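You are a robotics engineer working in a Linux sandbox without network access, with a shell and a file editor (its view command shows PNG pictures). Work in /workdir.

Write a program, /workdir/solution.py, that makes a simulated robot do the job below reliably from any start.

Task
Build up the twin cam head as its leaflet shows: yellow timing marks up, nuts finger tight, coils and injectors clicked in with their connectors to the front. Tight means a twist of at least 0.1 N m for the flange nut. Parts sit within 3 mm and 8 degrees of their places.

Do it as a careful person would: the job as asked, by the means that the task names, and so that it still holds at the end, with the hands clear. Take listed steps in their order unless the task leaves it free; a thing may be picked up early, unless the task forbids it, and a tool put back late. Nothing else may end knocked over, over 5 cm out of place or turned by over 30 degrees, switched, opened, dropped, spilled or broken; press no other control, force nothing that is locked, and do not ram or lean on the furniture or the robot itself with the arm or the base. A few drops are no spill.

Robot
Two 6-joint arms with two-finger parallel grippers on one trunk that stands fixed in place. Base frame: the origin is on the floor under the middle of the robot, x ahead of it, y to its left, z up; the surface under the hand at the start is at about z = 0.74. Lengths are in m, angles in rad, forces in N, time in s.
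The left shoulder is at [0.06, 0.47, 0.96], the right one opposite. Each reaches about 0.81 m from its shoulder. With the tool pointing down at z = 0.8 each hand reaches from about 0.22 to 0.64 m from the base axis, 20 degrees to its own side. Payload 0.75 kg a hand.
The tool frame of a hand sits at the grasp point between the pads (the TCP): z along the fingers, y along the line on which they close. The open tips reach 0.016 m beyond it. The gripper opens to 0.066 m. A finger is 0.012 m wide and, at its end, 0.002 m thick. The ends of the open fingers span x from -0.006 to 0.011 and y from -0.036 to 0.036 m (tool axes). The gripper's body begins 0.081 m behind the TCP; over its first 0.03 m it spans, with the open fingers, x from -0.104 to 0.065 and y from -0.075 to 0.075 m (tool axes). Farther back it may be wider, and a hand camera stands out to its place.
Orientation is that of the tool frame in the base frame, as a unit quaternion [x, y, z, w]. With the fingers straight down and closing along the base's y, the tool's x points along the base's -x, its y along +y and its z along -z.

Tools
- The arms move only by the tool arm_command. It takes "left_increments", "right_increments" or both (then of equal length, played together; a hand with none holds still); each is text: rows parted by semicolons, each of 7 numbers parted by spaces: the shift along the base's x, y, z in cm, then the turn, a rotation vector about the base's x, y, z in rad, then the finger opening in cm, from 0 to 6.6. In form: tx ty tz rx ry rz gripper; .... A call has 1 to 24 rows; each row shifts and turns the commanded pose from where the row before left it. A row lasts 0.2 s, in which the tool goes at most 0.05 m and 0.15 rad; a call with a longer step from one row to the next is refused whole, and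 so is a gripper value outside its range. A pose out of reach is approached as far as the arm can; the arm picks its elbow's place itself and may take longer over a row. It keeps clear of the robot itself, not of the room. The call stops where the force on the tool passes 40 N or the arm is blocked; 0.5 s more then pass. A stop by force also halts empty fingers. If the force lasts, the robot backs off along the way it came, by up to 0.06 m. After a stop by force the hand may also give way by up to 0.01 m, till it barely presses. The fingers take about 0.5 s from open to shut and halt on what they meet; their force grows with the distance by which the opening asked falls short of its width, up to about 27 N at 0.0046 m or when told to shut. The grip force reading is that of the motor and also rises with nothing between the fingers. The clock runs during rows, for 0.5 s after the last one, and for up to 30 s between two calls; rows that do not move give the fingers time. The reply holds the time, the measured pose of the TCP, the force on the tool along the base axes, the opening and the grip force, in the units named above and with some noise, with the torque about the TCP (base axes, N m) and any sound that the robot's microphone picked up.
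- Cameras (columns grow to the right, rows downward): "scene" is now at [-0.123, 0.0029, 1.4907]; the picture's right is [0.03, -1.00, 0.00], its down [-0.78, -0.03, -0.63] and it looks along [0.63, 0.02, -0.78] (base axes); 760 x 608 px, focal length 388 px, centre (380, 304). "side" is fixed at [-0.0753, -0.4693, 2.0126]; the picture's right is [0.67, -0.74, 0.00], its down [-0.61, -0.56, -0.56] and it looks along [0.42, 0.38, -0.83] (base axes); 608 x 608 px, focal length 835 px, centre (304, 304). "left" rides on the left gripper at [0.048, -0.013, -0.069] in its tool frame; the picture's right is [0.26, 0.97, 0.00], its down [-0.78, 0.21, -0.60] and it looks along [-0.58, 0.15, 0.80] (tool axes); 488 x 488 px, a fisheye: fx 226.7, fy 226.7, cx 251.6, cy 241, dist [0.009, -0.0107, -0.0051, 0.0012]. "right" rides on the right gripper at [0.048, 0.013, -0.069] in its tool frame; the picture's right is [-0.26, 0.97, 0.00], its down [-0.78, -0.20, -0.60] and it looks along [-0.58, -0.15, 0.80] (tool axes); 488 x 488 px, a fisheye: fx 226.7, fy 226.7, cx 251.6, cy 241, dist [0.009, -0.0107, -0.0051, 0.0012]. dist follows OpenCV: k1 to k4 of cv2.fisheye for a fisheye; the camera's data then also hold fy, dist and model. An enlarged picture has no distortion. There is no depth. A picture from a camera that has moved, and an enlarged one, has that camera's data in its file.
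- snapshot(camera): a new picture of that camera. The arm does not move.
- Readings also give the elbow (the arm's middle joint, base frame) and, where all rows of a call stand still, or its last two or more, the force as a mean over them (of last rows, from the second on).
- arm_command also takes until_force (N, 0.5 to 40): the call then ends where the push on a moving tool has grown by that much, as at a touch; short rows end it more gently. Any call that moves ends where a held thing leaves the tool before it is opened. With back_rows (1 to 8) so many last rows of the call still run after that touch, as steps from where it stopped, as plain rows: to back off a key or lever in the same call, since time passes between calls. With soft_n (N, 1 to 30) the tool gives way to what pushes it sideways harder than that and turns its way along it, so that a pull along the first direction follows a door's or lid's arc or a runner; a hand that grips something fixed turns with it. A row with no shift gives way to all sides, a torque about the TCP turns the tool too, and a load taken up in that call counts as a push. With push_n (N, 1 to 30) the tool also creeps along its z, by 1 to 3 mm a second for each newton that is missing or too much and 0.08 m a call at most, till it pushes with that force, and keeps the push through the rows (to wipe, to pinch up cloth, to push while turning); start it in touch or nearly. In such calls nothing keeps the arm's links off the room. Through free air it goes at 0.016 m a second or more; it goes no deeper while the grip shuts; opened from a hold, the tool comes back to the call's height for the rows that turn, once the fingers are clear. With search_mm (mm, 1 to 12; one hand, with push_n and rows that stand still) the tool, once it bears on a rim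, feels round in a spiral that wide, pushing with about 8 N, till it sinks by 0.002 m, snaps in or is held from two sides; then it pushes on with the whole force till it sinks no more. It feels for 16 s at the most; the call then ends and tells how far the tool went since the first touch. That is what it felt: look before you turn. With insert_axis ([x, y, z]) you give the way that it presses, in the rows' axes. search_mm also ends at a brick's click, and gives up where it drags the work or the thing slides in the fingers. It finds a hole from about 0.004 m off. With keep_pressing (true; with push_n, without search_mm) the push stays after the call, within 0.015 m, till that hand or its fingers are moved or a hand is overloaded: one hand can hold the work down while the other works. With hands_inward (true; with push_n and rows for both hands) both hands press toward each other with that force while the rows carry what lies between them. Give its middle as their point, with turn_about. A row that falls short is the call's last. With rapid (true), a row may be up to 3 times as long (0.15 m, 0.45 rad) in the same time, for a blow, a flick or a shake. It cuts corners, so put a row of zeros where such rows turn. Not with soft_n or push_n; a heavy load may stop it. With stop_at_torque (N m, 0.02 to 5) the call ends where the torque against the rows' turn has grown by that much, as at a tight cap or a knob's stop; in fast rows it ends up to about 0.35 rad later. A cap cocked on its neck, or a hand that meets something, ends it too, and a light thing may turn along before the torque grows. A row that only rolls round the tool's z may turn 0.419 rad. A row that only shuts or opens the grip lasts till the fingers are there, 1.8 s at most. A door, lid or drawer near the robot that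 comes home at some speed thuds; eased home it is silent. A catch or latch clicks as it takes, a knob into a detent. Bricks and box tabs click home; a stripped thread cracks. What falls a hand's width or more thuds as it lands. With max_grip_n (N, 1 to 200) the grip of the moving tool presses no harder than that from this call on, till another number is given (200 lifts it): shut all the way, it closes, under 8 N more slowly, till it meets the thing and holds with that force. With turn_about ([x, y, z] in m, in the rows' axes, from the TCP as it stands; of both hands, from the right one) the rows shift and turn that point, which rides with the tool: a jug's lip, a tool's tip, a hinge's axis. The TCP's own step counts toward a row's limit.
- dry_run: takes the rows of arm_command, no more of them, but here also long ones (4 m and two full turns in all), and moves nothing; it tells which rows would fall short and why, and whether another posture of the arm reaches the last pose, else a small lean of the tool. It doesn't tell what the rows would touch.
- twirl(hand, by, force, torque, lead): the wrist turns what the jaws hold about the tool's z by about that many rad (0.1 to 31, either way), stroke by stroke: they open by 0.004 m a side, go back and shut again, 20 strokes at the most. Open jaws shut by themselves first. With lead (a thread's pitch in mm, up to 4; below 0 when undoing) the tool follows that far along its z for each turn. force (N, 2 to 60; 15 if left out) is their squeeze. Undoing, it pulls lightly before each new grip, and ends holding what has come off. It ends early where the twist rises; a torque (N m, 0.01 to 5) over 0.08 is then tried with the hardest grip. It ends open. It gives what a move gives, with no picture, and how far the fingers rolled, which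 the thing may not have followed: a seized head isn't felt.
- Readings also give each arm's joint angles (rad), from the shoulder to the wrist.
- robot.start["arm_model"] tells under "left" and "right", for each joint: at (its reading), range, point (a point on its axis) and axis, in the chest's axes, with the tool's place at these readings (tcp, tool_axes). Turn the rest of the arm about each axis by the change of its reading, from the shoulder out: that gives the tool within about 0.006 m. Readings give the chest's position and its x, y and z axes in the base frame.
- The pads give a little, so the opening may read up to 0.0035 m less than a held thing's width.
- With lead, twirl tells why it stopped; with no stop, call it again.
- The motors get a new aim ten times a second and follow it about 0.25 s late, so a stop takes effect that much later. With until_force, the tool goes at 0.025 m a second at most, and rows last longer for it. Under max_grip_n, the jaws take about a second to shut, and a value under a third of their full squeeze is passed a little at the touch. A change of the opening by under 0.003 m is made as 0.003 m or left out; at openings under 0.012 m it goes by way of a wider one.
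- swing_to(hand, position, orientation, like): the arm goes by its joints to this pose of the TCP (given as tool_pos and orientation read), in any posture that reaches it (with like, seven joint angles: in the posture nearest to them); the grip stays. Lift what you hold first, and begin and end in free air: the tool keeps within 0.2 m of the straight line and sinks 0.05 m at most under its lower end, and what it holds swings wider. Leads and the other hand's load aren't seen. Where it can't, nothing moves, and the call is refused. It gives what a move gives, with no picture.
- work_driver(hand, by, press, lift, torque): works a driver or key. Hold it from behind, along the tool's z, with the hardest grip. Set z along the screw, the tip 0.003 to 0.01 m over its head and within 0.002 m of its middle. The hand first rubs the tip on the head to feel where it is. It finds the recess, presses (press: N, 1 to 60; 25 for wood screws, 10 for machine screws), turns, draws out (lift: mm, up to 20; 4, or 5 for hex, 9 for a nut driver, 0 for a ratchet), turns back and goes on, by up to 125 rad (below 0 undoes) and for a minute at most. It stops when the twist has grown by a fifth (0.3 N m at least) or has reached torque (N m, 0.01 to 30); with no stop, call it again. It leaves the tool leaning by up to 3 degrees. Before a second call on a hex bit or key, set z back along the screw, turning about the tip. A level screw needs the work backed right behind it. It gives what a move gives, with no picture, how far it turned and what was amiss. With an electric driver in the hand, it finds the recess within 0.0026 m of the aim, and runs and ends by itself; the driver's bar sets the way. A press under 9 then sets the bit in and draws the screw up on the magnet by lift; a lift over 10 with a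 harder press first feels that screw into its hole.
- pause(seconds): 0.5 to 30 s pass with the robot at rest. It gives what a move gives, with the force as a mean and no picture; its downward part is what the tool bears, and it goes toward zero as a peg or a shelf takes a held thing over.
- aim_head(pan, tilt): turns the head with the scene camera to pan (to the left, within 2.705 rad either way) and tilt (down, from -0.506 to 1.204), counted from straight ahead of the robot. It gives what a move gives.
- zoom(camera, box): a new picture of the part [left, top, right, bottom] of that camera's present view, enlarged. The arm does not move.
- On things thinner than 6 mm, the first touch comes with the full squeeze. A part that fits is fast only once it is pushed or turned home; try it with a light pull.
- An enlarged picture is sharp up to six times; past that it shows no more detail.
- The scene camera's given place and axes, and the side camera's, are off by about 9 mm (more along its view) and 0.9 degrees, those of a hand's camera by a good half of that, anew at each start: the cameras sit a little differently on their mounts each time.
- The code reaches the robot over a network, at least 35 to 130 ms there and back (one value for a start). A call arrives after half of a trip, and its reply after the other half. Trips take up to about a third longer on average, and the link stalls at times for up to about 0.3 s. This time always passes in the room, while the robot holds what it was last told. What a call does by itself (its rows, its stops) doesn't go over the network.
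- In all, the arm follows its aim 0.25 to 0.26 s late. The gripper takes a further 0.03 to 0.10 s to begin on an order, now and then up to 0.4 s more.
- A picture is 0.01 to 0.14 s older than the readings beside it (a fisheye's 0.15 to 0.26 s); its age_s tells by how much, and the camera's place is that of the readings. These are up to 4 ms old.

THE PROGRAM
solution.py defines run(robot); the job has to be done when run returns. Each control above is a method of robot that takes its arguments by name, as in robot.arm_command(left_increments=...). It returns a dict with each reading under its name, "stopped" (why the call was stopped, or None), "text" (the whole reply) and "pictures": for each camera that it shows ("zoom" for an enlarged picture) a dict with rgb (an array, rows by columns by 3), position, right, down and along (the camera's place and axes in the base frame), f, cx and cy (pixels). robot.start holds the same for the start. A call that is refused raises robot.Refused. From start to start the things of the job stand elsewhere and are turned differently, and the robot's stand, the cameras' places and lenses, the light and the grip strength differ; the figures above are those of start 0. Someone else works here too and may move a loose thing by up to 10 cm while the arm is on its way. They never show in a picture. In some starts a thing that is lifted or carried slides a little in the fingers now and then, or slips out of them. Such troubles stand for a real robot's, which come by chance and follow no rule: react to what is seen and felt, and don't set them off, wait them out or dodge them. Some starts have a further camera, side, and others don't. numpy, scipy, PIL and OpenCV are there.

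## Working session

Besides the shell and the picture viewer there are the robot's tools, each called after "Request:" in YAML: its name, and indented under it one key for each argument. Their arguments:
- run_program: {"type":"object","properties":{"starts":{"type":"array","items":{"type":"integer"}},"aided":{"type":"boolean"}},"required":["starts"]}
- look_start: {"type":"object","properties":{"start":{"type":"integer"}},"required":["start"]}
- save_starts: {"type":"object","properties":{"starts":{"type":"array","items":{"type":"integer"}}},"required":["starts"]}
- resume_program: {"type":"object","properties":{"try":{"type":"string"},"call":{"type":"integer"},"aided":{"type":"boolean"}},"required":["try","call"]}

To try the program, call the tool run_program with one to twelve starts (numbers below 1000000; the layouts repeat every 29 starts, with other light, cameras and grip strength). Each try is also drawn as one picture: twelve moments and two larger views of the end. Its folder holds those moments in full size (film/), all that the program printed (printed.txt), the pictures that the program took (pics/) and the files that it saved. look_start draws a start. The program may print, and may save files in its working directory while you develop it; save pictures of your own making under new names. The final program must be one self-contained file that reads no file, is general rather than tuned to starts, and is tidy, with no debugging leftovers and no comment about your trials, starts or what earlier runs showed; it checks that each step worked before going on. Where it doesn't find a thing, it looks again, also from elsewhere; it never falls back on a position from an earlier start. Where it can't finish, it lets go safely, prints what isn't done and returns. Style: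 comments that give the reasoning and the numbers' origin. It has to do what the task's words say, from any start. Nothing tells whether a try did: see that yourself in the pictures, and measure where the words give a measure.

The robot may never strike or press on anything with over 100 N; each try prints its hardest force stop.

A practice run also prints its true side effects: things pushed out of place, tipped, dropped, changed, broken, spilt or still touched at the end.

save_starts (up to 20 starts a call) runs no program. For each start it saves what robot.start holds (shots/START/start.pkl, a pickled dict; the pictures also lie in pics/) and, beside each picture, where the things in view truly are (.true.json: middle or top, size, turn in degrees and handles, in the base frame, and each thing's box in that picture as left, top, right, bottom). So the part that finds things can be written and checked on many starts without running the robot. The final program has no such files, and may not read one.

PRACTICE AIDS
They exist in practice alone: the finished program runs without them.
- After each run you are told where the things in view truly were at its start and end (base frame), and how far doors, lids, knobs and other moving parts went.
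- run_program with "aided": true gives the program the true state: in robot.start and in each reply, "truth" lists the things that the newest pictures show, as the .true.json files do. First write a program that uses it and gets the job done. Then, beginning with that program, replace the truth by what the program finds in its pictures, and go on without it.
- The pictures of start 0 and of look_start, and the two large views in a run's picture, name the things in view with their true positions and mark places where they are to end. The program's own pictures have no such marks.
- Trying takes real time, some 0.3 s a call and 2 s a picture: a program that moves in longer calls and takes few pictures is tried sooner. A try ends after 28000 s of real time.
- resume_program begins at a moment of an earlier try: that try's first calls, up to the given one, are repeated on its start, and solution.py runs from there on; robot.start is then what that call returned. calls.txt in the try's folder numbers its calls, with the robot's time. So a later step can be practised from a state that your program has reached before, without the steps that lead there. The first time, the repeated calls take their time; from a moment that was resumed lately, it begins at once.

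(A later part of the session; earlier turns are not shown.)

```bash
cd /workdir && cat src/j_job.py src/z_run.py
```

```text
# ---------------------------------------------------------------- the job

class Job(Cell):
    """The leaflet's steps.  The head is within the left arm's reach only, so the right one fetches."""

    def allowed(self, point):
        """Whether a part may be taken from there.  The kit lies round the head; farther off stands other
        work, with nuts of its own."""
        return NEAREST < point[0] < FARTHEST and (not self.things or np.linalg.norm((point - self.head.T[:3, 3])[:2]) < 660)

    def survey(self):
        """Find the kit with the scene camera; if something is missing, look again from another angle
        and with another guess at the camera's height."""
        self.park(self.left, self.right)
        for setting in ((0, 0.85, 0), (0.15, 0.75, 25), (-0.15, 0.95, -25), (0, 0.9, 0)):
            self.scene = Scene(self.robot, *setting)
            try:
                return self.find_kit(self.scene.tiles())
            except self.setbacks as trouble:
                log(trouble)
                missing = trouble
        raise missing

    def find_kit(self, tiles):
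        views, self.things = [view for view, _ in tiles], []
        self.head, tray, stand, cradle = fixtures = [
            Body(name, np.eye(4), shape()) for name, shape in
            (("head", head_shape), ("tray", tray_shape), ("stand", stand_shape), ("cradle", cradle_shape))]
        self.tappets = [Tappet(shift(x, y, 2.8), tray) for x in (28, -28) for y in (-78, -26, 26, 78)]
        self.injectors = [Injector(shift(0, y, 66.4), stand) for y in (82, 36)]
        self.coils = [Coil(shift(0, y, 109.2), stand) for y in (-18, -78)]
        self.camshafts = [Camshaft(shift(x, 0, 33.4), cradle) for x in (-32, 32)]
        stock = self.tappets + self.injectors + self.coils + self.camshafts
        for k, fixture in enumerate(fixtures):
            bodies = [fixture] + [part for part in stock if part.parent is fixture]
            plans = [Plan(view, middle, 360, 2) for view, middle in tiles]
            if not any(locate(plans, bodies, rests, self.things, self.allowed, 3, up=3 if k else 10) > 0.62
                       for rests in np.array_split(standing(3), 15)):
                raise Trouble(f"the {fixture.name} is nowhere to be seen")
            self.things += bodies
            q = self.scene.level(views, fixtures[:k + 1], self.things)
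            log('level', fixture.name, '%.2f' % q, six(to_six(fixture.T)))
        for part in stock:
            part.attach(None)
        Fit(views, stock, {part: part.lying for part in stock}, self.things, (3, 2, 1.5, 1))
        self.marks = list(self.things)
        self.bridges, self.nuts = [Bridge(), Bridge()], [Nut() for _ in STUDS]
        for part in self.bridges + self.nuts:
            if not self.discover(tiles, part, self.things):
                raise Trouble(f"a {part.name} is nowhere to be seen")
            log('found', part.name, six(to_six(shift(595, 125, 740) @ inv(self.head.T) @ part.T)))
            self.things.append(part)
        for shaft in self.camshafts:
            red, _, blue = views[1].colours(views[1].project(shaft.T[:3, 3] + 8 * Z))
            shaft.side = 1 if red > blue else -1       # blue goes to the inlet's side, red to the exhaust's
            log('band', red, blue)
        for parts in (self.camshafts, self.bridges, self.nuts):     # the near ones lie in the way of the far ones
            parts.sort(key=lambda part: part.centre[0])
        overview = self.scene.overview()
        for part in self.parts():
            part.origin, part.before = part.centre, overview

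    def calibrate(self):
        """Teach each arm where its hand truly is, from its camera's views of the kit."""
        head = self.head.T[:3, 3]
        sights = {self.left: ((-145, 205, 190, -20, 15), (-65, 95, 190, -30, 35), (5, 25, 190, -45, 45)),
                  self.right: ((-75, -225, 190, 45, 35), (-55, -375, 160, 15, 25), (-215, -165, 130, 35, 38))}
        for arm, poses in sights.items():
            mounted, good = find_camera_mount(arm), 0
            for *offset, azimuth, tilt in poses * 2:
                arm.opening = 36
                arm.go(pose(head + offset, aim(azimuth * DEG, tilt * DEG)))
                mounted = mounted or find_camera_mount(arm)     # now against another background
                before = arm.hand.T
                fit = sight(arm, self.marks, arm.snapshot()) if mounted else None
                log('sight', fit and round(fit.quality(), 2), six(difference(arm.hand.T, before)))
                if fit:
                    arm.seen(fit.covariance[arm.hand])
                    good += 1
                if good == 3:
                    break
            else:
                raise Trouble(f"the {arm.side} camera does not show the kit")
            self.park(arm)

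    # -- the steps

    def fit_tappet(self, tappet, seat):
        """It is let go when 10 mm deep, and slides down the rest of its 13 mm."""
        arm = self.left
        if not tappet.placed:
            self.take(tappet, [shift(z=2) @ seat], tappet.fit)
            seat = shift(z=-2) @ self.best_turn(arm, tappet, shift(z=2) @ seat, inv(tappet.T))[0]
            self.put_in(arm, shift(z=13) @ seat, np.zeros(3), 9.5, tappet.gripped)
            tappet.placed = True
            self.let_go(arm, 35)
            arm.go(within_reach(arm, shift(z=20) @ arm.hand.T), pace=10)
        self.check_seated(arm, tappet, seat, (0.3, 0.3, 3, 0.02, 0.02, 0.001))

    def fit_camshaft(self, shaft, seat):
        arm = self.left
        if not shaft.placed:
            self.take(shaft, [seat], shaft.fit)
            self.lay_in(shaft, seat)
            shaft.placed = True
            self.let_go(arm, 33)
        self.check_seated(arm, shaft, seat, (1, 1, 2, 0.01, 0.05, 0.01))
        self.park(arm)
        if not shaft.agrees(self.scene.view(apply(seat, 122 * Y), 80)):     # its tail fits either way up
            shaft.T, shaft.placed = seat @ turn(np.pi * Y), False
            raise Trouble("the camshaft's timing mark is not up")

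    def lay_in(self, shaft, seat):
        """Its flat tail meets its slot 14.5 mm above the saddles, with 2 mm of play, and 7 mm above them
        its thrust collars have as much between the bearing walls.  It is lined up before each."""
        arm, ends = self.left, np.array([(0, -115, 0), (0, 95, 0)])

        def lower(heights, highest, within):
            for height in heights:
                arm.go(shift(z=height) @ seat @ inv(shaft.T), pace=4, free=height > 16)
                log('   lower', height, six(difference(shaft.world, seat)), arm.force)
                misses = apply(shaft.world, ends) - apply(seat, ends)
                if misses[:, 2].max() < highest and np.abs(misses[:, :2]).max() < within:
                    break
            return misses[:, 2].max() < highest

        travel(arm, shift(z=42) @ seat @ inv(shaft.T), self.others())
        for _ in range(5):
            self.look(arm, shaft, shaft.gripped)
            lower((32, 25, 22, 19, 20, 19), 23, 1.2)
            if lower((10, 9, 8), 12.5, 1.0) and lower((1, -1), 3, 2):
                return
            arm.go(shift(z=30) @ seat @ inv(shaft.T), pace=4, free=False)
        raise Trouble("the camshaft does not go in")

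    def fit_bridge(self, bridge, seat):
        arm, rise = self.left, STUD_TIP - SADDLE
        if not bridge.placed:
            self.take(bridge, [seat], bridge.fit)
            seat = self.best_turn(arm, bridge, seat, inv(bridge.T))[0]
            self.put_in(arm, shift(z=rise) @ seat, np.array([(-70, 0, 0), (70, 0, 0)]), rise - 2, bridge.gripped)
            bridge.placed = True
            self.let_go(arm, 28)
        self.check_seated(arm, bridge, seat, (1, 1, 2, 0.01, 0.02, 0.01))

    def plan_strokes(self, nut, seat):
        """The fingers' tilt, and the longest swing round the stud that the arm then manages with ease.
        Closing fingers turn a nut on by the 15 degrees that bring its flats in line, so a swing of 45
        degrees takes it from flat to flat.  At the end of the arm's reach 38 have to do, still well past
        the corner at 30, with the hand so flat that its camera barely clears the bridge."""
        arm, plans = self.left, []
        near = [b for b in self.others(nut) if np.linalg.norm(b.T[:3, 3] - seat[:3, 3]) < 200]
        for swing, tilt in [*itertools.product((45, 105), range(20, 57, 2)), (38, 57), (38, 58), (38, 59)]:
            hands = [shift(z=z) @ seat @ turn(a * swing * DEG * Z) @ nut_grasp(tilt) for a, z in ((-0.5, 0), (0, 8), (0.5, 8))]
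            least = min(ease(arm, T) for T in hands)
            if least > -0.2:
                room = min(clearance(apply(T, hand_points(arm, 28)), near, 3) for T in hands)
                merit = min(least, 0.7) + swing / 400 * (least > 0.45) if swing >= 45 else min(least, 0.2) - 0.18
                plans.append((merit - (room < 1.5) - tilt / 2000, tilt, swing * DEG))
        if not plans:
            raise Trouble("a stud is out of reach")
        log(' strokes', max(plans)[:2], max(plans)[2] / DEG)
        return max(plans)[1:]

    def fit_nut(self, nut, started):
        arm, foot = self.left, started[:3, 3] - NUT_TRAVEL * Z
        seat = pose(foot, rot(arm.kinematics.bearing(foot) * Z))
        tilt, swing = self.plan_strokes(nut, seat)
        if nut.placed:
            nut.placed = next(self.inspect(arm, nut, nut.T, (0.3, 0.3, 2.5, 0.003, 0.003, 0.25)), None) is not None
            if not nut.placed:
                raise Trouble("the nut is not on its stud")
            nut.T = pose(foot + np.clip(nut.T[2, 3] - foot[2], 0, NUT_TRAVEL) * Z, nut.T[:3, :3])
            start = shift(z=nut.T[2, 3] - foot[2]) @ seat @ turn(swing / 2 * Z) @ nut_grasp(tilt)
            arm.opening = 28
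            travel(arm, within_reach(arm, backed(start, 20)), self.others())
            arm.go(backed(start, 8), pace=6)
            arm.sink(np.zeros(3), start[:3, 3], 1.3, back=unit(backed(start, 1)[:3, 3] - start[:3, 3]), tries=5)
        else:
            self.take(nut, [], [nut_grasp(min(tilt, 54))])
            self.start_nut(nut, seat)
        try:
            self.run_down(nut, seat, nut_grasp(tilt), swing)
        finally:
            self.let_go(arm, 28)

    def start_nut(self, nut, seat):
        """Its chamfer takes the stud's tip 2 mm deep, before the threads meet."""
        arm, started = self.left, shift(z=NUT_TRAVEL) @ seat
        self.put_in(arm, shift(z=2) @ started, np.zeros(3), 1.0, nut.gripped, within=0.6)
        arm.slide(nut.T[:3, 3], (0, 0, -2), free=False)
        self.check_grip(arm, nut.gripped)
        miss = difference(nut.world, started)
        log('  ON?', six(miss))
        if not -0.9 < miss[2] < 1.3 or np.linalg.norm(miss[:2]) > 2.5:
            arm.go(shift(z=14) @ arm.hand.T, pace=5, free=False)
            raise Trouble("the nut is not on its stud")
        nut.attach(None)
        arm.held, nut.placed, nut.T = None, True, started

    def run_down(self, nut, seat, grasp, swing):
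        """Turn the nut, stroke by stroke, till it is down and stays put while the fingers are dragged
        round its corners.  That takes about 0.2 N m, and forces them apart by up to 2 mm."""
        arm, foot, middle = self.left, seat[:3, 3], yaw_of(seat)
        height, unseen, seen, stuck, last, bias = nut.T[2, 3] - foot[2], 0.0, None, 0, False, np.zeros(3)
        for count in range(90):
            # The last strokes end at two angles in turn: a nut that follows them can't look unmoved.
            last = last or height < 0.5
            angle = wrap(azimuth_of(arm.hand.T) - middle) + swing / 2 - 14 * DEG * (last and count % 2)
            while angle > 5 * DEG and ease(arm, about(foot, -angle) @ arm.hand.T) < -0.2:
                angle -= 3 * DEG
            arm.orbit(arm.hand.T, foot, -angle, PITCH * angle / (2 * np.pi), free=False, opening=0, push=np.r_[-Z, 0, 0, 0])
            if not NUT_FLATS - 3.5 < arm.width < NUT_FLATS + 3:     # it measures 15 mm across its corners
                raise Trouble("the fingers missed the nut")
            forced, drop, yaw = arm.width > NUT_FLATS, PITCH * (angle + 15 * DEG) / (2 * np.pi), azimuth_of(arm.hand.T)
            height, unseen = max(height - drop, 0), unseen + drop
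            nut.T = pose(foot + height * Z, rot(yaw * Z))
            log('  stroke %.0f w %.1f h %.1f' % (angle / DEG, arm.width, height), 't', arm.reply['t'], end=' ')
            if height < 1.0:
                swing = min(swing, 45 * DEG)
            goal = shift(z=height) @ seat @ turn(swing / 2 * Z) @ grasp
            back = wrap(middle - azimuth_of(arm.hand.T)) + swing / 2
            arm.orbit(about(foot, -back) @ shift(*bias) @ goal, foot, back, opening=28)
            bias = np.clip(bias - 0.4 * (arm.hand.T - goal)[:3, 3], -2, 2)
            log('back', (arm.hand.T - goal)[:3, 3])
            if unseen > PITCH or forced or last:
                unseen = 0.0
                if self.look(arm, nut, (0.3, 0.3, 0.7, 0.003, 0.003, 0.25)) < 0.35:
                    raise Trouble("the nut is not on its stud")
                aside = (nut.T[:3, 3] - foot) * (1, 1, 0)
                if np.linalg.norm(aside) > 1.5:     # where the bridge hides all else, the nut tells where the hand is
                    arm.hand.T = shift(*-aside) @ arm.hand.T
                    arm.seen(None)
                height = max(height + np.clip(nut.T[2, 3] - foot[2] - 0.3 - height, -0.7, 0.7), 0)     # it looks 0.3 mm too high
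                last = (last or forced) and height < 1.2
                unmoved = last and seen is not None and abs(wrap(yaw_of(nut.T) - seen, 60 * DEG)) < 5 * DEG
                stuck, seen = (stuck + 1) * unmoved, yaw_of(nut.T)
                log('   height %.2f seen %.2f yaw %.0f' % (height, nut.T[2, 3] - foot[2], seen / DEG), stuck, nut_truth(self, arm, foot))
                goal = shift(z=height) @ seat @ turn(swing / 2 * Z) @ grasp
                if stuck == 2:
                    log('  TIGHT')
                    return
            for _ in range(3):
                if np.linalg.norm((goal - arm.hand.T)[:3, 3]) > 1.8:
                    arm.slide(np.zeros(3), (goal - arm.hand.T)[:3, 3], upright=1)
            if np.linalg.norm((goal - arm.hand.T)[:3, 3]) > 5:
                raise Trouble("the fingers do not get to the nut")
        raise Trouble("the nut does not get tight")

    def click_in(self, part, seat):
        """Push an injector or a coil down its bore till it is heard to snap in: first while holding it, and
        since it slides through the pads at about 20 N, then on its top."""
        arm, mouth, doubts = self.left, shift(z=part.depth) @ seat, (0.5, 0.5, 3, 0.01, 0.01, 0.05)
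        if not part.placed:
            self.take(part, [mouth, seat], part.fit)
            # Its dark tip shows well against the bench, but not against the bore.
            travel(arm, shift(-105, 155, 67 + part.length) @ self.head.T @ inv(part.T), self.others())
            self.look(arm, part, part.gripped)
            self.put_in(arm, mouth, -part.length * Z, min(part.depth - 4, 19), (0.3, 0.1, 0.3, 0.002, 0.002, 0.005), within=0.5)
            part.placed, arm.heard = True, ""
            for short in (14, 3, -1):
                if part.world[2, 3] > seat[2, 3] + short + 1:
                    arm.go(shift(z=short) @ seat @ inv(part.T), pace=6, free=False)
                    log('   deeper', six(difference(part.world, seat)), arm.force)
            arm.snap_in(apply(part.T, -40 * Z), (8, 13, 17, 20))
            self.let_go(arm, part.opening - 2)
        self.check_seated(arm, part, seat, doubts, proud=6)
        if "snap" not in arm.heard:
            self.push_down(arm, part, (5, 10, 15, 19, 22, 25, 27, 29, 29))
            self.check_seated(arm, part, seat, doubts)
        if "snap" not in arm.heard:
            raise Trouble(f"the {part.name} did not click")
        arm.heard = ""

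    # -- the whole

    def steps(self):
        """What is to be done with which part, and where on the head, in the leaflet's order."""
        steps = [(self.fit_tappet, part, (*bore, DECK - 13)) for part, bore in zip(self.tappets, BORES)]
        steps += [(self.fit_camshaft, part, (45 * part.side, 0, SADDLE)) for part in self.camshafts]
        steps += [(self.fit_bridge, part, (0, y, SADDLE)) for part, y in zip(self.bridges, (-95, 95))]
        steps += [(self.fit_nut, part, (*stud, SADDLE + BRIDGE_HEIGHT + NUT_TRAVEL)) for part, stud in zip(self.nuts, STUDS)]
        for parts, places, rim in ((self.injectors, PORTS, BOSS_TOP), (self.coils, WELLS, WELL_TOP)):
            steps += [(self.click_in, part, (*place, rim + part.length - part.depth)) for part, place in zip(parts, places)]
        return [(step, part, self.head.T @ shift(*place)) for step, part, place in steps]

    def do(self, step, part, seat):
        """Try a step again and again, each time from what is then to be seen."""
        for attempt in range(14):
            log('=====', step.__name__, apply(inv(self.head.T), seat[:3, 3]).round(), 'attempt', attempt, 't', max(self.left.reply['t'], self.right.reply['t']), 'call', self.robot.n)
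            try:
                self.free_hands(keep=part if attempt % 2 and part.ready else None)
                if not part.placed and part is not self.left.held:
                    self.find(part)
                return step(part, seat)
            except self.setbacks as trouble:
                log('TROUBLE', trouble, truth_of(self, part))
                report(f"Setback: {trouble}.")
                if part.fallen and np.linalg.norm((part.centre - apply(seat, part.middle))[:2]) < 12:
                    part.T, part.placed, part.fallen = seat, True, False        # it may have dropped into its seat
                elif not (part.fallen or part.placed or part.parent):
                    part.misses += 1
        raise Trouble(f"the {part.name} could not be fitted")

    def free_hands(self, keep=None):
        """Let go of what is in its seat and put down the rest; the left hand may keep one part."""
        for arm in (self.left, self.right):
            if arm.held and arm.held.placed:
                self.let_go(arm, arm.held.opening - 2)
            elif arm.held and not (arm.held is keep and arm is self.left):
                arm.go(within_reach(arm, shift(z=20) @ arm.hand.T), pace=6, free=False)
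                self.put_down(arm)

    def leave(self):
        """End with the hands empty and clear.  What can't be put down properly is lowered onto whatever is below."""
        for action in (self.free_hands, self.lower_and_release, lambda: self.park(self.left, self.right)):
            try:
                action()
            except self.setbacks as trouble:
                print(f"Setback: {trouble}.")

    def lower_and_release(self):
        for arm in (self.left, self.right):
            if arm.held:
                for _ in range(40):
                    before = arm.hand.T[2, 3]
                    if not arm.slide(np.zeros(3), (0, 0, -6), upright=1, free=False) or before - arm.hand.T[2, 3] < 1:
                        break
                self.let_go(arm, arm.held.opening)


def run(robot):
    job, todo = Job(robot), None
    try:
        job.survey()
        job.calibrate()
        todo = job.steps()
        while todo:
            job.do(*todo[0])
            todo.pop(0)
    except job.setbacks as trouble:
        print(f"Stopped: {trouble}.")
    job.leave()
    if todo == []:
        print("The head is built.")
    else:
        print("Not done:", ", ".join(part.name for _, part, _ in todo) if todo else "all of the job")
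```

```bash
cd /workdir && cat src/g_plan.py src/h_parts.py
```

```text
# ---------------------------------------------------------------- room for the hand

BENCH = 740.0
NEAREST, FARTHEST = 200.0, 740.0    # the hands reach the bench between these x


def box_points(xs, ys, zs, step=12):
    lines = [np.linspace(a, b, int(abs(b - a) / step) + 2) for a, b in (xs, ys, zs)]
    points = np.array(list(itertools.product(*lines)))
    return points[np.any((points == points.min(0)) | (points == points.max(0)), 1)]


def hand_points(arm, opening):
    """Points on the hand's skin: the fingers, their rail, the fisheye, the bracket opposite and the wrist."""
    points = []
    for side, back in itertools.product((-1, 1), (0, 4, 8, 13, 19, 26, 34, 43, 52, 65, 80)):
        front, rear = 5.2 + 0.193 * back, -5.2 - 0.339 * back
        for x, y in itertools.product(np.linspace(front, rear, 4), (0.094 * back, 0.8 + 0.488 * back)):
            points.append((x, side * (opening / 2 + y), -back))
    lens = arm.camera.T[1, 3]
    boxes = [((-40, 22), (-75, 75), (-130, -88)),
             ((30, 54), (lens - 14, lens + 14), (-96, -78)), ((22, 60), (lens - 20, lens + 20), (-125, -96)),
             ((-112, -40), (-30, 30), (-150, -98)),
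             ((-36, 24), (-30, 30), (-240, -130))]
    return np.vstack([points, *(box_points(*box) for box in boxes)])


def skin(body):
    """Points on a body's edges, round faces and corners, in its parent's frame."""
    rows = body.shape.rows
    round_rows = rows[rows[:, 7] > 0]
    rings = [polygon(r[:3], r[7], 6, r[3:6]) for r in round_rows]
    return apply(body.T, np.vstack([rows[rows[:, 7] == 0, :3], *rings, *body.shape.corners]))


def gaps(points, bodies, most=30.0, bench=True):
    """The distance from each of these points to the bodies and the bench."""
    least = np.minimum(most, points[:, 2] - BENCH) if bench else np.full(len(points), float(most))
    for body in bodies:
        local = apply(inv(body.world), points)
        low, high = local.min(0), local.max(0)
        for normals, offsets, middle, radius in body.shape.solids:
            if np.linalg.norm(middle - np.clip(middle, low, high)) < radius + most:
                least = np.minimum(least, (normals @ local.T - offsets[:, None]).max(0))
    return least


def clearance(points, bodies, most=30.0, bench=True):
    return gaps(points, bodies, most, bench).min()


def posture(arm, hand):
    """The joints for this pose of the hand, with the elbow up and the wrist bent down."""
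    away = hand[:3, 3] - arm.kinematics.shoulder
    waist = np.arctan2(away[1], away[0]) * arm.kinematics.axes[0][2]
    roll = wrap(np.arctan2(away[1], away[0]) - np.arctan2(-hand[0, 1], hand[1, 1])) * arm.kinematics.axes[0][2]
    return arm.joints_for(hand, np.array([waist, 0.4, 1.4, 0, 0.9, roll]))


def ease(arm, hand):
    """How comfortably the arm reaches a pose: 1 well, 0 barely, less not at all.  A stretched elbow
    and a straight wrist both blow up the scatter of the commands, and the robot keeps the wrist
    (215 mm behind the fingertips) out of the 175 mm in front of its trunk, and the fingers' rail 15 mm more."""
    q = posture(arm, hand)
    if q is None:
        return -1.0
    nearest = np.min(apply(hand, [(0, 0, -215), (0, -65, -115), (0, 65, -115)])[:, 0] - (0, 15, 15))
    return min((q[2] - 0.35) / 0.45, (q[4] - 0.15) / 0.35, (2.3 - abs(q[3])) / 0.5, (2.85 - abs(q[5])) / 0.4,
               (arm.kinematics.high[1] - 0.05 - q[1]) / 0.1, (nearest - 175) / 30, 1.0)


def within_reach(arm, hand):
    """This pose, tipped about the fingertips as little as makes it easy to reach."""
    away = hand[:3, 3] - arm.kinematics.shoulder
    axis = unit(np.cross(away, Z))
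    poses = [moved(hand, np.r_[0, 0, 0, axis * angle * DEG]) for angle in (0, 3, -3, 6, -6, 10, -10, 15, -15, 21, -21, 28, -28)]
    return next((T for T in poses if ease(arm, T) > 0.2), hand)


def poses_along(*stops):
    """Poses on the straight ways from stop to stop, 15 mm or 0.1 rad apart at most."""
    for a, b in zip(stops, stops[1:]):
        way = difference(b, a)
        for s in np.linspace(0, 1, int(np.linalg.norm(way[:3]) / 15 + np.linalg.norm(way[3:]) / 0.1) + 2):
            yield moved(a, way * s)


def travel(arm, goal, obstacles):
    """Up, across and down to the goal, no higher than clears the obstacles.  Where the wrist would
    come straight or run into its stop on the straight way across, the joints turn evenly instead."""
    def clear(*stops):
        return all(clearance(apply(T, points), obstacles) > 12 for T in poses_along(*stops))

    points = hand_points(arm, max(arm.width, arm.opening))
    if arm.held:
        points = np.vstack([points, skin(arm.held)])
    start, obstacles = arm.hand.T, [b for b in obstacles if b is not arm.held]
    for height in np.arange(min(start[2, 3], goal[2, 3]), 1100, 15):
        stops = [within_reach(arm, shift(z=height - T[2, 3]) @ T) if T[2, 3] < height else T for T in (start, goal)]
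        if clear(*stops):
            eases, ends = [ease(arm, T) for T in poses_along(*stops)], [posture(arm, T) for T in stops]
            if min(eases) < min(0.35, eases[0], eases[-1]) - 0.05 and all(q is not None for q in ends):
                between = np.linspace(*ends, int(np.ptp(ends, axis=0).max() / 0.6) + 3)[1:-1]
                stops[1:1] = [arm.calibration.predict(q)[0] for q in between]
            if len(stops) == 2 or clear(*stops):
                break
    arm.go(*[T for T in stops if T is not start and T is not goal], goal)


# ---------------------------------------------------------------- the loose parts

def hold(point, tilt, azimuth=0.0):
    """The hand's pose with the lowest spot of its pads at that point."""
    return pose(point, aim(azimuth * DEG, tilt * DEG)) @ shift(x=-4 * np.clip(tilt / 25, -1, 1))


def spins(count):
    return [turn(2 * np.pi * k / count * Z) for k in range(count)]


def flip(z):
    """End for end, about that height."""
    return shift(z=2 * z) @ turn(np.pi * Y)


class Part(Body):
    """A loose thing, with the grasps (poses of the hand in its frame) to fetch it and to fit it."""

    turns = spins(1)        # those that leave it looking the same
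    axis = Z                # about which it may roll when it lies on its side
    weight = 0.0            # in N, where the joints feel it
    height = 0.0            # of the middle of its top over its origin
    length = 0.0            # by which it reaches below its origin
    pitch = 0.0             # by which its y rises when it lies on the bench
    stage_yaw = 0.0         # how it is put down for the left hand
    lying = (2, 2, 0.3, 0.003, 0.003, 0.05)        # doubts about its pose before it is picked up
    gripped = (1, 0.5, 1, 0.02, 0.04, 0.03)        # and in the fingers
    slid = 0                # wider ones, for when it has slid there
    leeway = np.inf         # how far it may slide there and still be fitted
    plain = 0.6             # the least share of its edges that shows when it is there
    crisp = 0.45            # and how well their directions then agree; less where they are short and close together
    stances = ()            # the poses in which it stands on the bench by itself
    fetch = []
    # For when it has fallen: the range of its axis' slopes, its rolls about that axis that look much alike, the
    # leans at which it may be let go (all angles in degrees) and the heights at which it is then gripped.
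    slopes, rolls, leans, waists = (0, 90), spins(1), (0,), ()
    sides = 24              # from how many sides it can be gripped
    swerve = 360            # the range of turns on the bench in which it is then looked for
    narrow = 0              # the fingers' opening where there is little room
    placed = False          # whether it has been let go at its seat
    fallen = False          # whether it has dropped or toppled since it was last seen
    askew = False           # whether it rests otherwise than upright in its holder or on the bench
    ready = False           # whether it was last taken in a grasp that will do at its seat
    misses, tried = 0, ()   # how often a hand has come for it in vain, and in which poses

    def __init__(self, T=np.eye(4), parent=None):
        super().__init__(self.name, T, self.shape, parent)
        points = self.shape.rows[:, :3]
        self.middle = (points.min(0) + points.max(0)) / 2
        self.reach = np.linalg.norm(points - self.middle, axis=1).max()
        self.rise = min(self.reach, 55)     # how high its middle can lie over what it rests on
        self.home = self.world      # where it was last picked up
        self.origin = self.centre   # where its middle was at first
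        self.before = None          # the last overview in which it lay there

    @property
    def centre(self):
        return apply(self.world, self.middle)

    @property
    def top(self):
        return apply(self.world, self.height * Z)

    def on_bench(self, T, spot=(0, 0)):
        """Turned like T, with its middle over that spot and its lowest corner on the bench."""
        T = shift(*spot, 0) @ shift(*-apply(T, self.middle)) @ T
        return shift(z=BENCH - apply(T, self.shape.corners)[:, 2].min()) @ T

    def attitudes(self):
        """The turns in which it may have come to rest, so close that its ends are off by about 3 mm at most."""
        step = 90 / np.ceil(max(6, self.reach / 3.6))
        level = pose(matrix=np.array([self.axis, *plane_axes(self.axis)]))
        heading = np.arctan2(*(self.T[:3, :3] @ self.axis)[1::-1])
        for slope in step * np.arange(np.floor(self.slopes[0] / step), self.slopes[1] / step + 0.5) * DEG:
            for yaw in np.linspace(-0.5, 0.5, max(5, int(self.swerve * np.cos(slope) / step)), endpoint=False):
                yield turn((heading + yaw * self.swerve * DEG) * Z) @ turn(-slope * Y) @ level

    def settle(self, others):
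        """A pose that is nearly upright on the bare bench is made exactly so."""
        flat = self.on_bench(turn(azimuth_of(self.T) * Z) @ turn(self.pitch * X), self.centre[:2])
        corners = apply(flat, self.shape.corners)
        self.askew = np.abs(corners - apply(self.T, self.shape.corners)).max() > 3 or clearance(corners, others, bench=False) < 0
        self.T = self.T if self.askew else flat

    def doubts(self):
        """How far it may lie from its believed pose."""
        return np.r_[1.2, 1.2, 1.2, np.full(3, min(0.03, 1.2 / self.reach)) + 0.04 * self.axis] if self.askew else self.lying

    def agrees(self, view):
        """Whether its colours in this view fit its pose."""
        return True

    def sketch(self, views):
        """The views and the shape that serve best for a first, coarse search."""
        return views, self.shape

    def collides(self, others):
        """Whether it would lie inside another thing.  The fixtures' holes are not drawn, so there only its middle counts."""
        parts = [b for b in others if isinstance(b, Part)]
        return (min(clearance(self.centre[None], others), clearance(skin(self), parts, bench=False)) < -3.5
                or any(np.linalg.norm(part.centre - self.centre) < 8 for part in parts))

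    def keel(self, grasp):
        """The frame, in its own, whose y is the axis about which this grasp can right it."""
        return turn((azimuth_of(grasp) if abs(grasp[2, 1]) < 0.7 else np.arctan2(grasp[1, 2], grasp[0, 2])) * Z)

    def righting_grasps(self):
        """Across its waists at any tilt and from any side; a short part also between its ends."""
        grasps = [pose(waist * Z, aim(0, tilt * DEG)) @ shift(z=deep)
                  for waist in self.waists for tilt in range(-176, 180, 8) for deep in (self.widths[0] / 8, 1)]
        if not self.length:
            grasps += [pose(self.middle, rot(way * 90 * DEG * X)) @ shift(z=deep) for way in (-1, 1) for deep in (4, 0)]
        return [S @ grasp for grasp in grasps for S in spins(self.sides)]


class Tappet(Part):
    name, shape, turns, widths, opening = "tappet", tappet_shape(), spins(24), (27.9, TAPPET_HEIGHT), 38
    height, stances = TAPPET_HEIGHT, standing(15, 15)
    lying, gripped, plain = (1.5, 1.5, 0.3, 0.005, 0.005, 0.001), (1, 1, 1, 0.04, 0.04, 0.001), 0.55
    rolls, leans, waists, narrow = [np.eye(4), flip(12)], (0, 10, 20, 90), (12,), 34
    fetch = [hold((0, 0, 12), tilt) for tilt in (0, 10, 20, 30)]
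    fit = [hold((0, 0, 15), tilt) for tilt in range(10, 46, 5)]


def shaft_grasp(tilt, lean, way):
    """Across the coloured band, the fingers tipped round the shaft and leaning that way along it."""
    along = unit((np.tan(tilt * DEG), way * np.tan(lean * DEG), -1))
    closing = way * unit(np.cross(Y, along))
    return pose((0, 2, 0), np.c_[np.cross(closing, along), closing, along]) @ shift(z=7)


class Camshaft(Part):
    name, shape, widths, opening, weight = "camshaft", camshaft_shape(), (21,), 34, 6.0
    height, axis = 10.5, Y
    pitch = 4 * DEG         # it lies on its sprocket and its last cam
    rolls, leans, swerve = [turn(angle * DEG * Y) for angle in range(0, 360, 20)], range(0, 121, 10), 100
    slopes, narrow, crisp = (-22, 26), 30, 0.33
    lying, gripped, plain = (2, 2, 1, 0.01, 0.08, 0.02), (1, 1, 1, 0.04, 0.04, 0.02), 0.55
    fetch = [shaft_grasp(tilt, lean, 1) for tilt in (46, 41, 36) for lean in (0, 5, 10)]
    fit = [shaft_grasp(tilt, lean, -1) for tilt in (40, 36, 32, 28) for lean in (0, 5, 10)]

    def agrees(self, view):
        """Whether the timing mark is at its place.  It is the sprocket's one bright tooth, 12 degrees wide;
        the others only glint.  Glare may bleach it, so its hue is no help."""
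        angles = np.arange(-180, 180, 2) * DEG
        radials = np.c_[np.sin(angles), 0 * angles, np.cos(angles)]
        rim = apply(self.world, 122 * Y + 29 * radials)
        pixels = view.project(rim)
        facing = np.sum(unit(view.camera.world[:3, 3] - rim) * (radials @ self.world[:3, :3].T), 1) * view.contains(pixels)
        bright = minimum_filter1d(view.colours(pixels)[:, :2].mean(1) * (facing > 0.35), 4, mode="wrap")
        if bright.max() > 100:
            return bright[np.abs(angles) < 14 * DEG].max() > 0.9 * bright.max()
        return facing[angles == 0][0] < 0.55

    def keel(self, grasp):
        return np.eye(4)

    def righting_grasps(self):
        return [turn(tilt * DEG * Y) @ shaft_grasp(0, lean, way)
                for tilt in range(0, 360, 6) for lean in (0, 15) for way in (-1, 1)]


class Bridge(Part):
    name, shape, turns, widths, opening, weight = "bridge", bridge_shape(), spins(2), (18,), 32, 1.0
    height, stage_yaw, axis, stances = BRIDGE_HEIGHT, -30 * DEG, X, standing(3, 180)
    lying, gripped, plain = (2.5, 2.5, 0.5, 0.003, 0.003, 0.03), (1, 0.5, 1, 0.02, 0.04, 0.015), 0.7
    fetch = [hold((x, 0, 6), tilt) for x in (0, 20, -20) for tilt in (0, 10, 20, 30)]
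    fit = [hold((x, 0, 8), tilt) for x in (0, -10, -20) for tilt in range(10, 47, 6)]
    rolls = [shift(z=9) @ turn(k * 90 * DEG * X) @ shift(z=-9) for k in range(4)]
    # Its section is square, so from 35 degrees it drops back; the lower finger then has little room.
    slopes, leans, narrow = (0, 40), (0, 35, 90, 125, 180), 24

    def keel(self, grasp):
        return turn(90 * DEG * Z)

    def righting_grasps(self):
        return [roll @ S @ hold((x, 0, 7), tilt) for roll in self.rolls for S in self.turns
                for x in (0, 24, -24, 68, -68) for tilt in (0, 15, 30)]


def nut_grasp(tilt):
    return hold((tilt / 28, 0, 4.5), tilt)


class Nut(Part):
    name, shape, turns, widths, opening = "nut", nut_shape(), spins(6), (NUT_FLATS, 15), 26
    height, stage_yaw, stances = NUT_HEIGHT, -30 * DEG, standing(15, 60)
    # The camera sees a held nut edge on, which tells less of its distance and tilt than is known from the grasp.
    lying, gripped, plain = (2, 2, 0.3, 0.003, 0.003, 0.1), (0.3, 0.4, 1, 0.008, 0.005, 0.02), 0.55
    slid, leeway = (1, 1, 3, 0.04, 0.08, 0.05), 2.5
    slopes, rolls, leans, waists, sides, narrow = (-90, 90), spins(18)[:3], (0, 10, 20, 30, 100), (7,), 12, 23
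    fetch = [hold((0, 0, 5.5), tilt) for tilt in (0, 10, 20, 30)]


class Injector(Part):
    name, shape, widths, opening = "injector", injector_shape(), (17.4,), 28
    lying, gripped, crisp = (1.5, 1.5, 1, 0.02, 0.02, 0.05), (1, 0.5, 1, 0.03, 0.03, 0.03), 0.33
    length, depth = INJECTOR_LENGTH, 16.0       # how deep its tip goes in
    rolls = [S @ F for S in spins(10) for F in (np.eye(4), flip(-29))]
    slopes, leans, waists, narrow = (-40, 90), (0, 90), (-44, -34, -18), 24
    # With steeper fingers the camera would miss its tip.
    fit = [hold((0, 0, -25), tilt, azimuth) for azimuth in (0, -12, 12) for tilt in range(25, 46, 5)]

    def sketch(self, views):
        """Its many short edges blur into each other, but its body is the one green thing about."""
        green, body = [copy.copy(view) for view in views], Shape(2)
        for view in green:
            r, g, b = np.dsplit(view.smooth, 3)
            view.smooth = np.repeat(np.clip(1000 * ((g - np.maximum(r, b)) / (g + 15) - 0.08), 0, 150), 3, 2)
        body.rod(-45.4 * Z, -11.8 * Z, 8.85)
        return green, body.done()


class Coil(Part):
    name, shape, widths, opening = "coil", coil_shape(), (21, 29.5), 43
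    lying, gripped = Injector.lying, Injector.gripped
    length, depth = COIL_LENGTH, 59.5
    slopes, rolls, leans, waists, narrow = (-35, 90), spins(12), (0, 88), (-58, -32, -11), 35
    fit = [hold((0, 0, -14), tilt) for tilt in range(25, 51, 5)]
```

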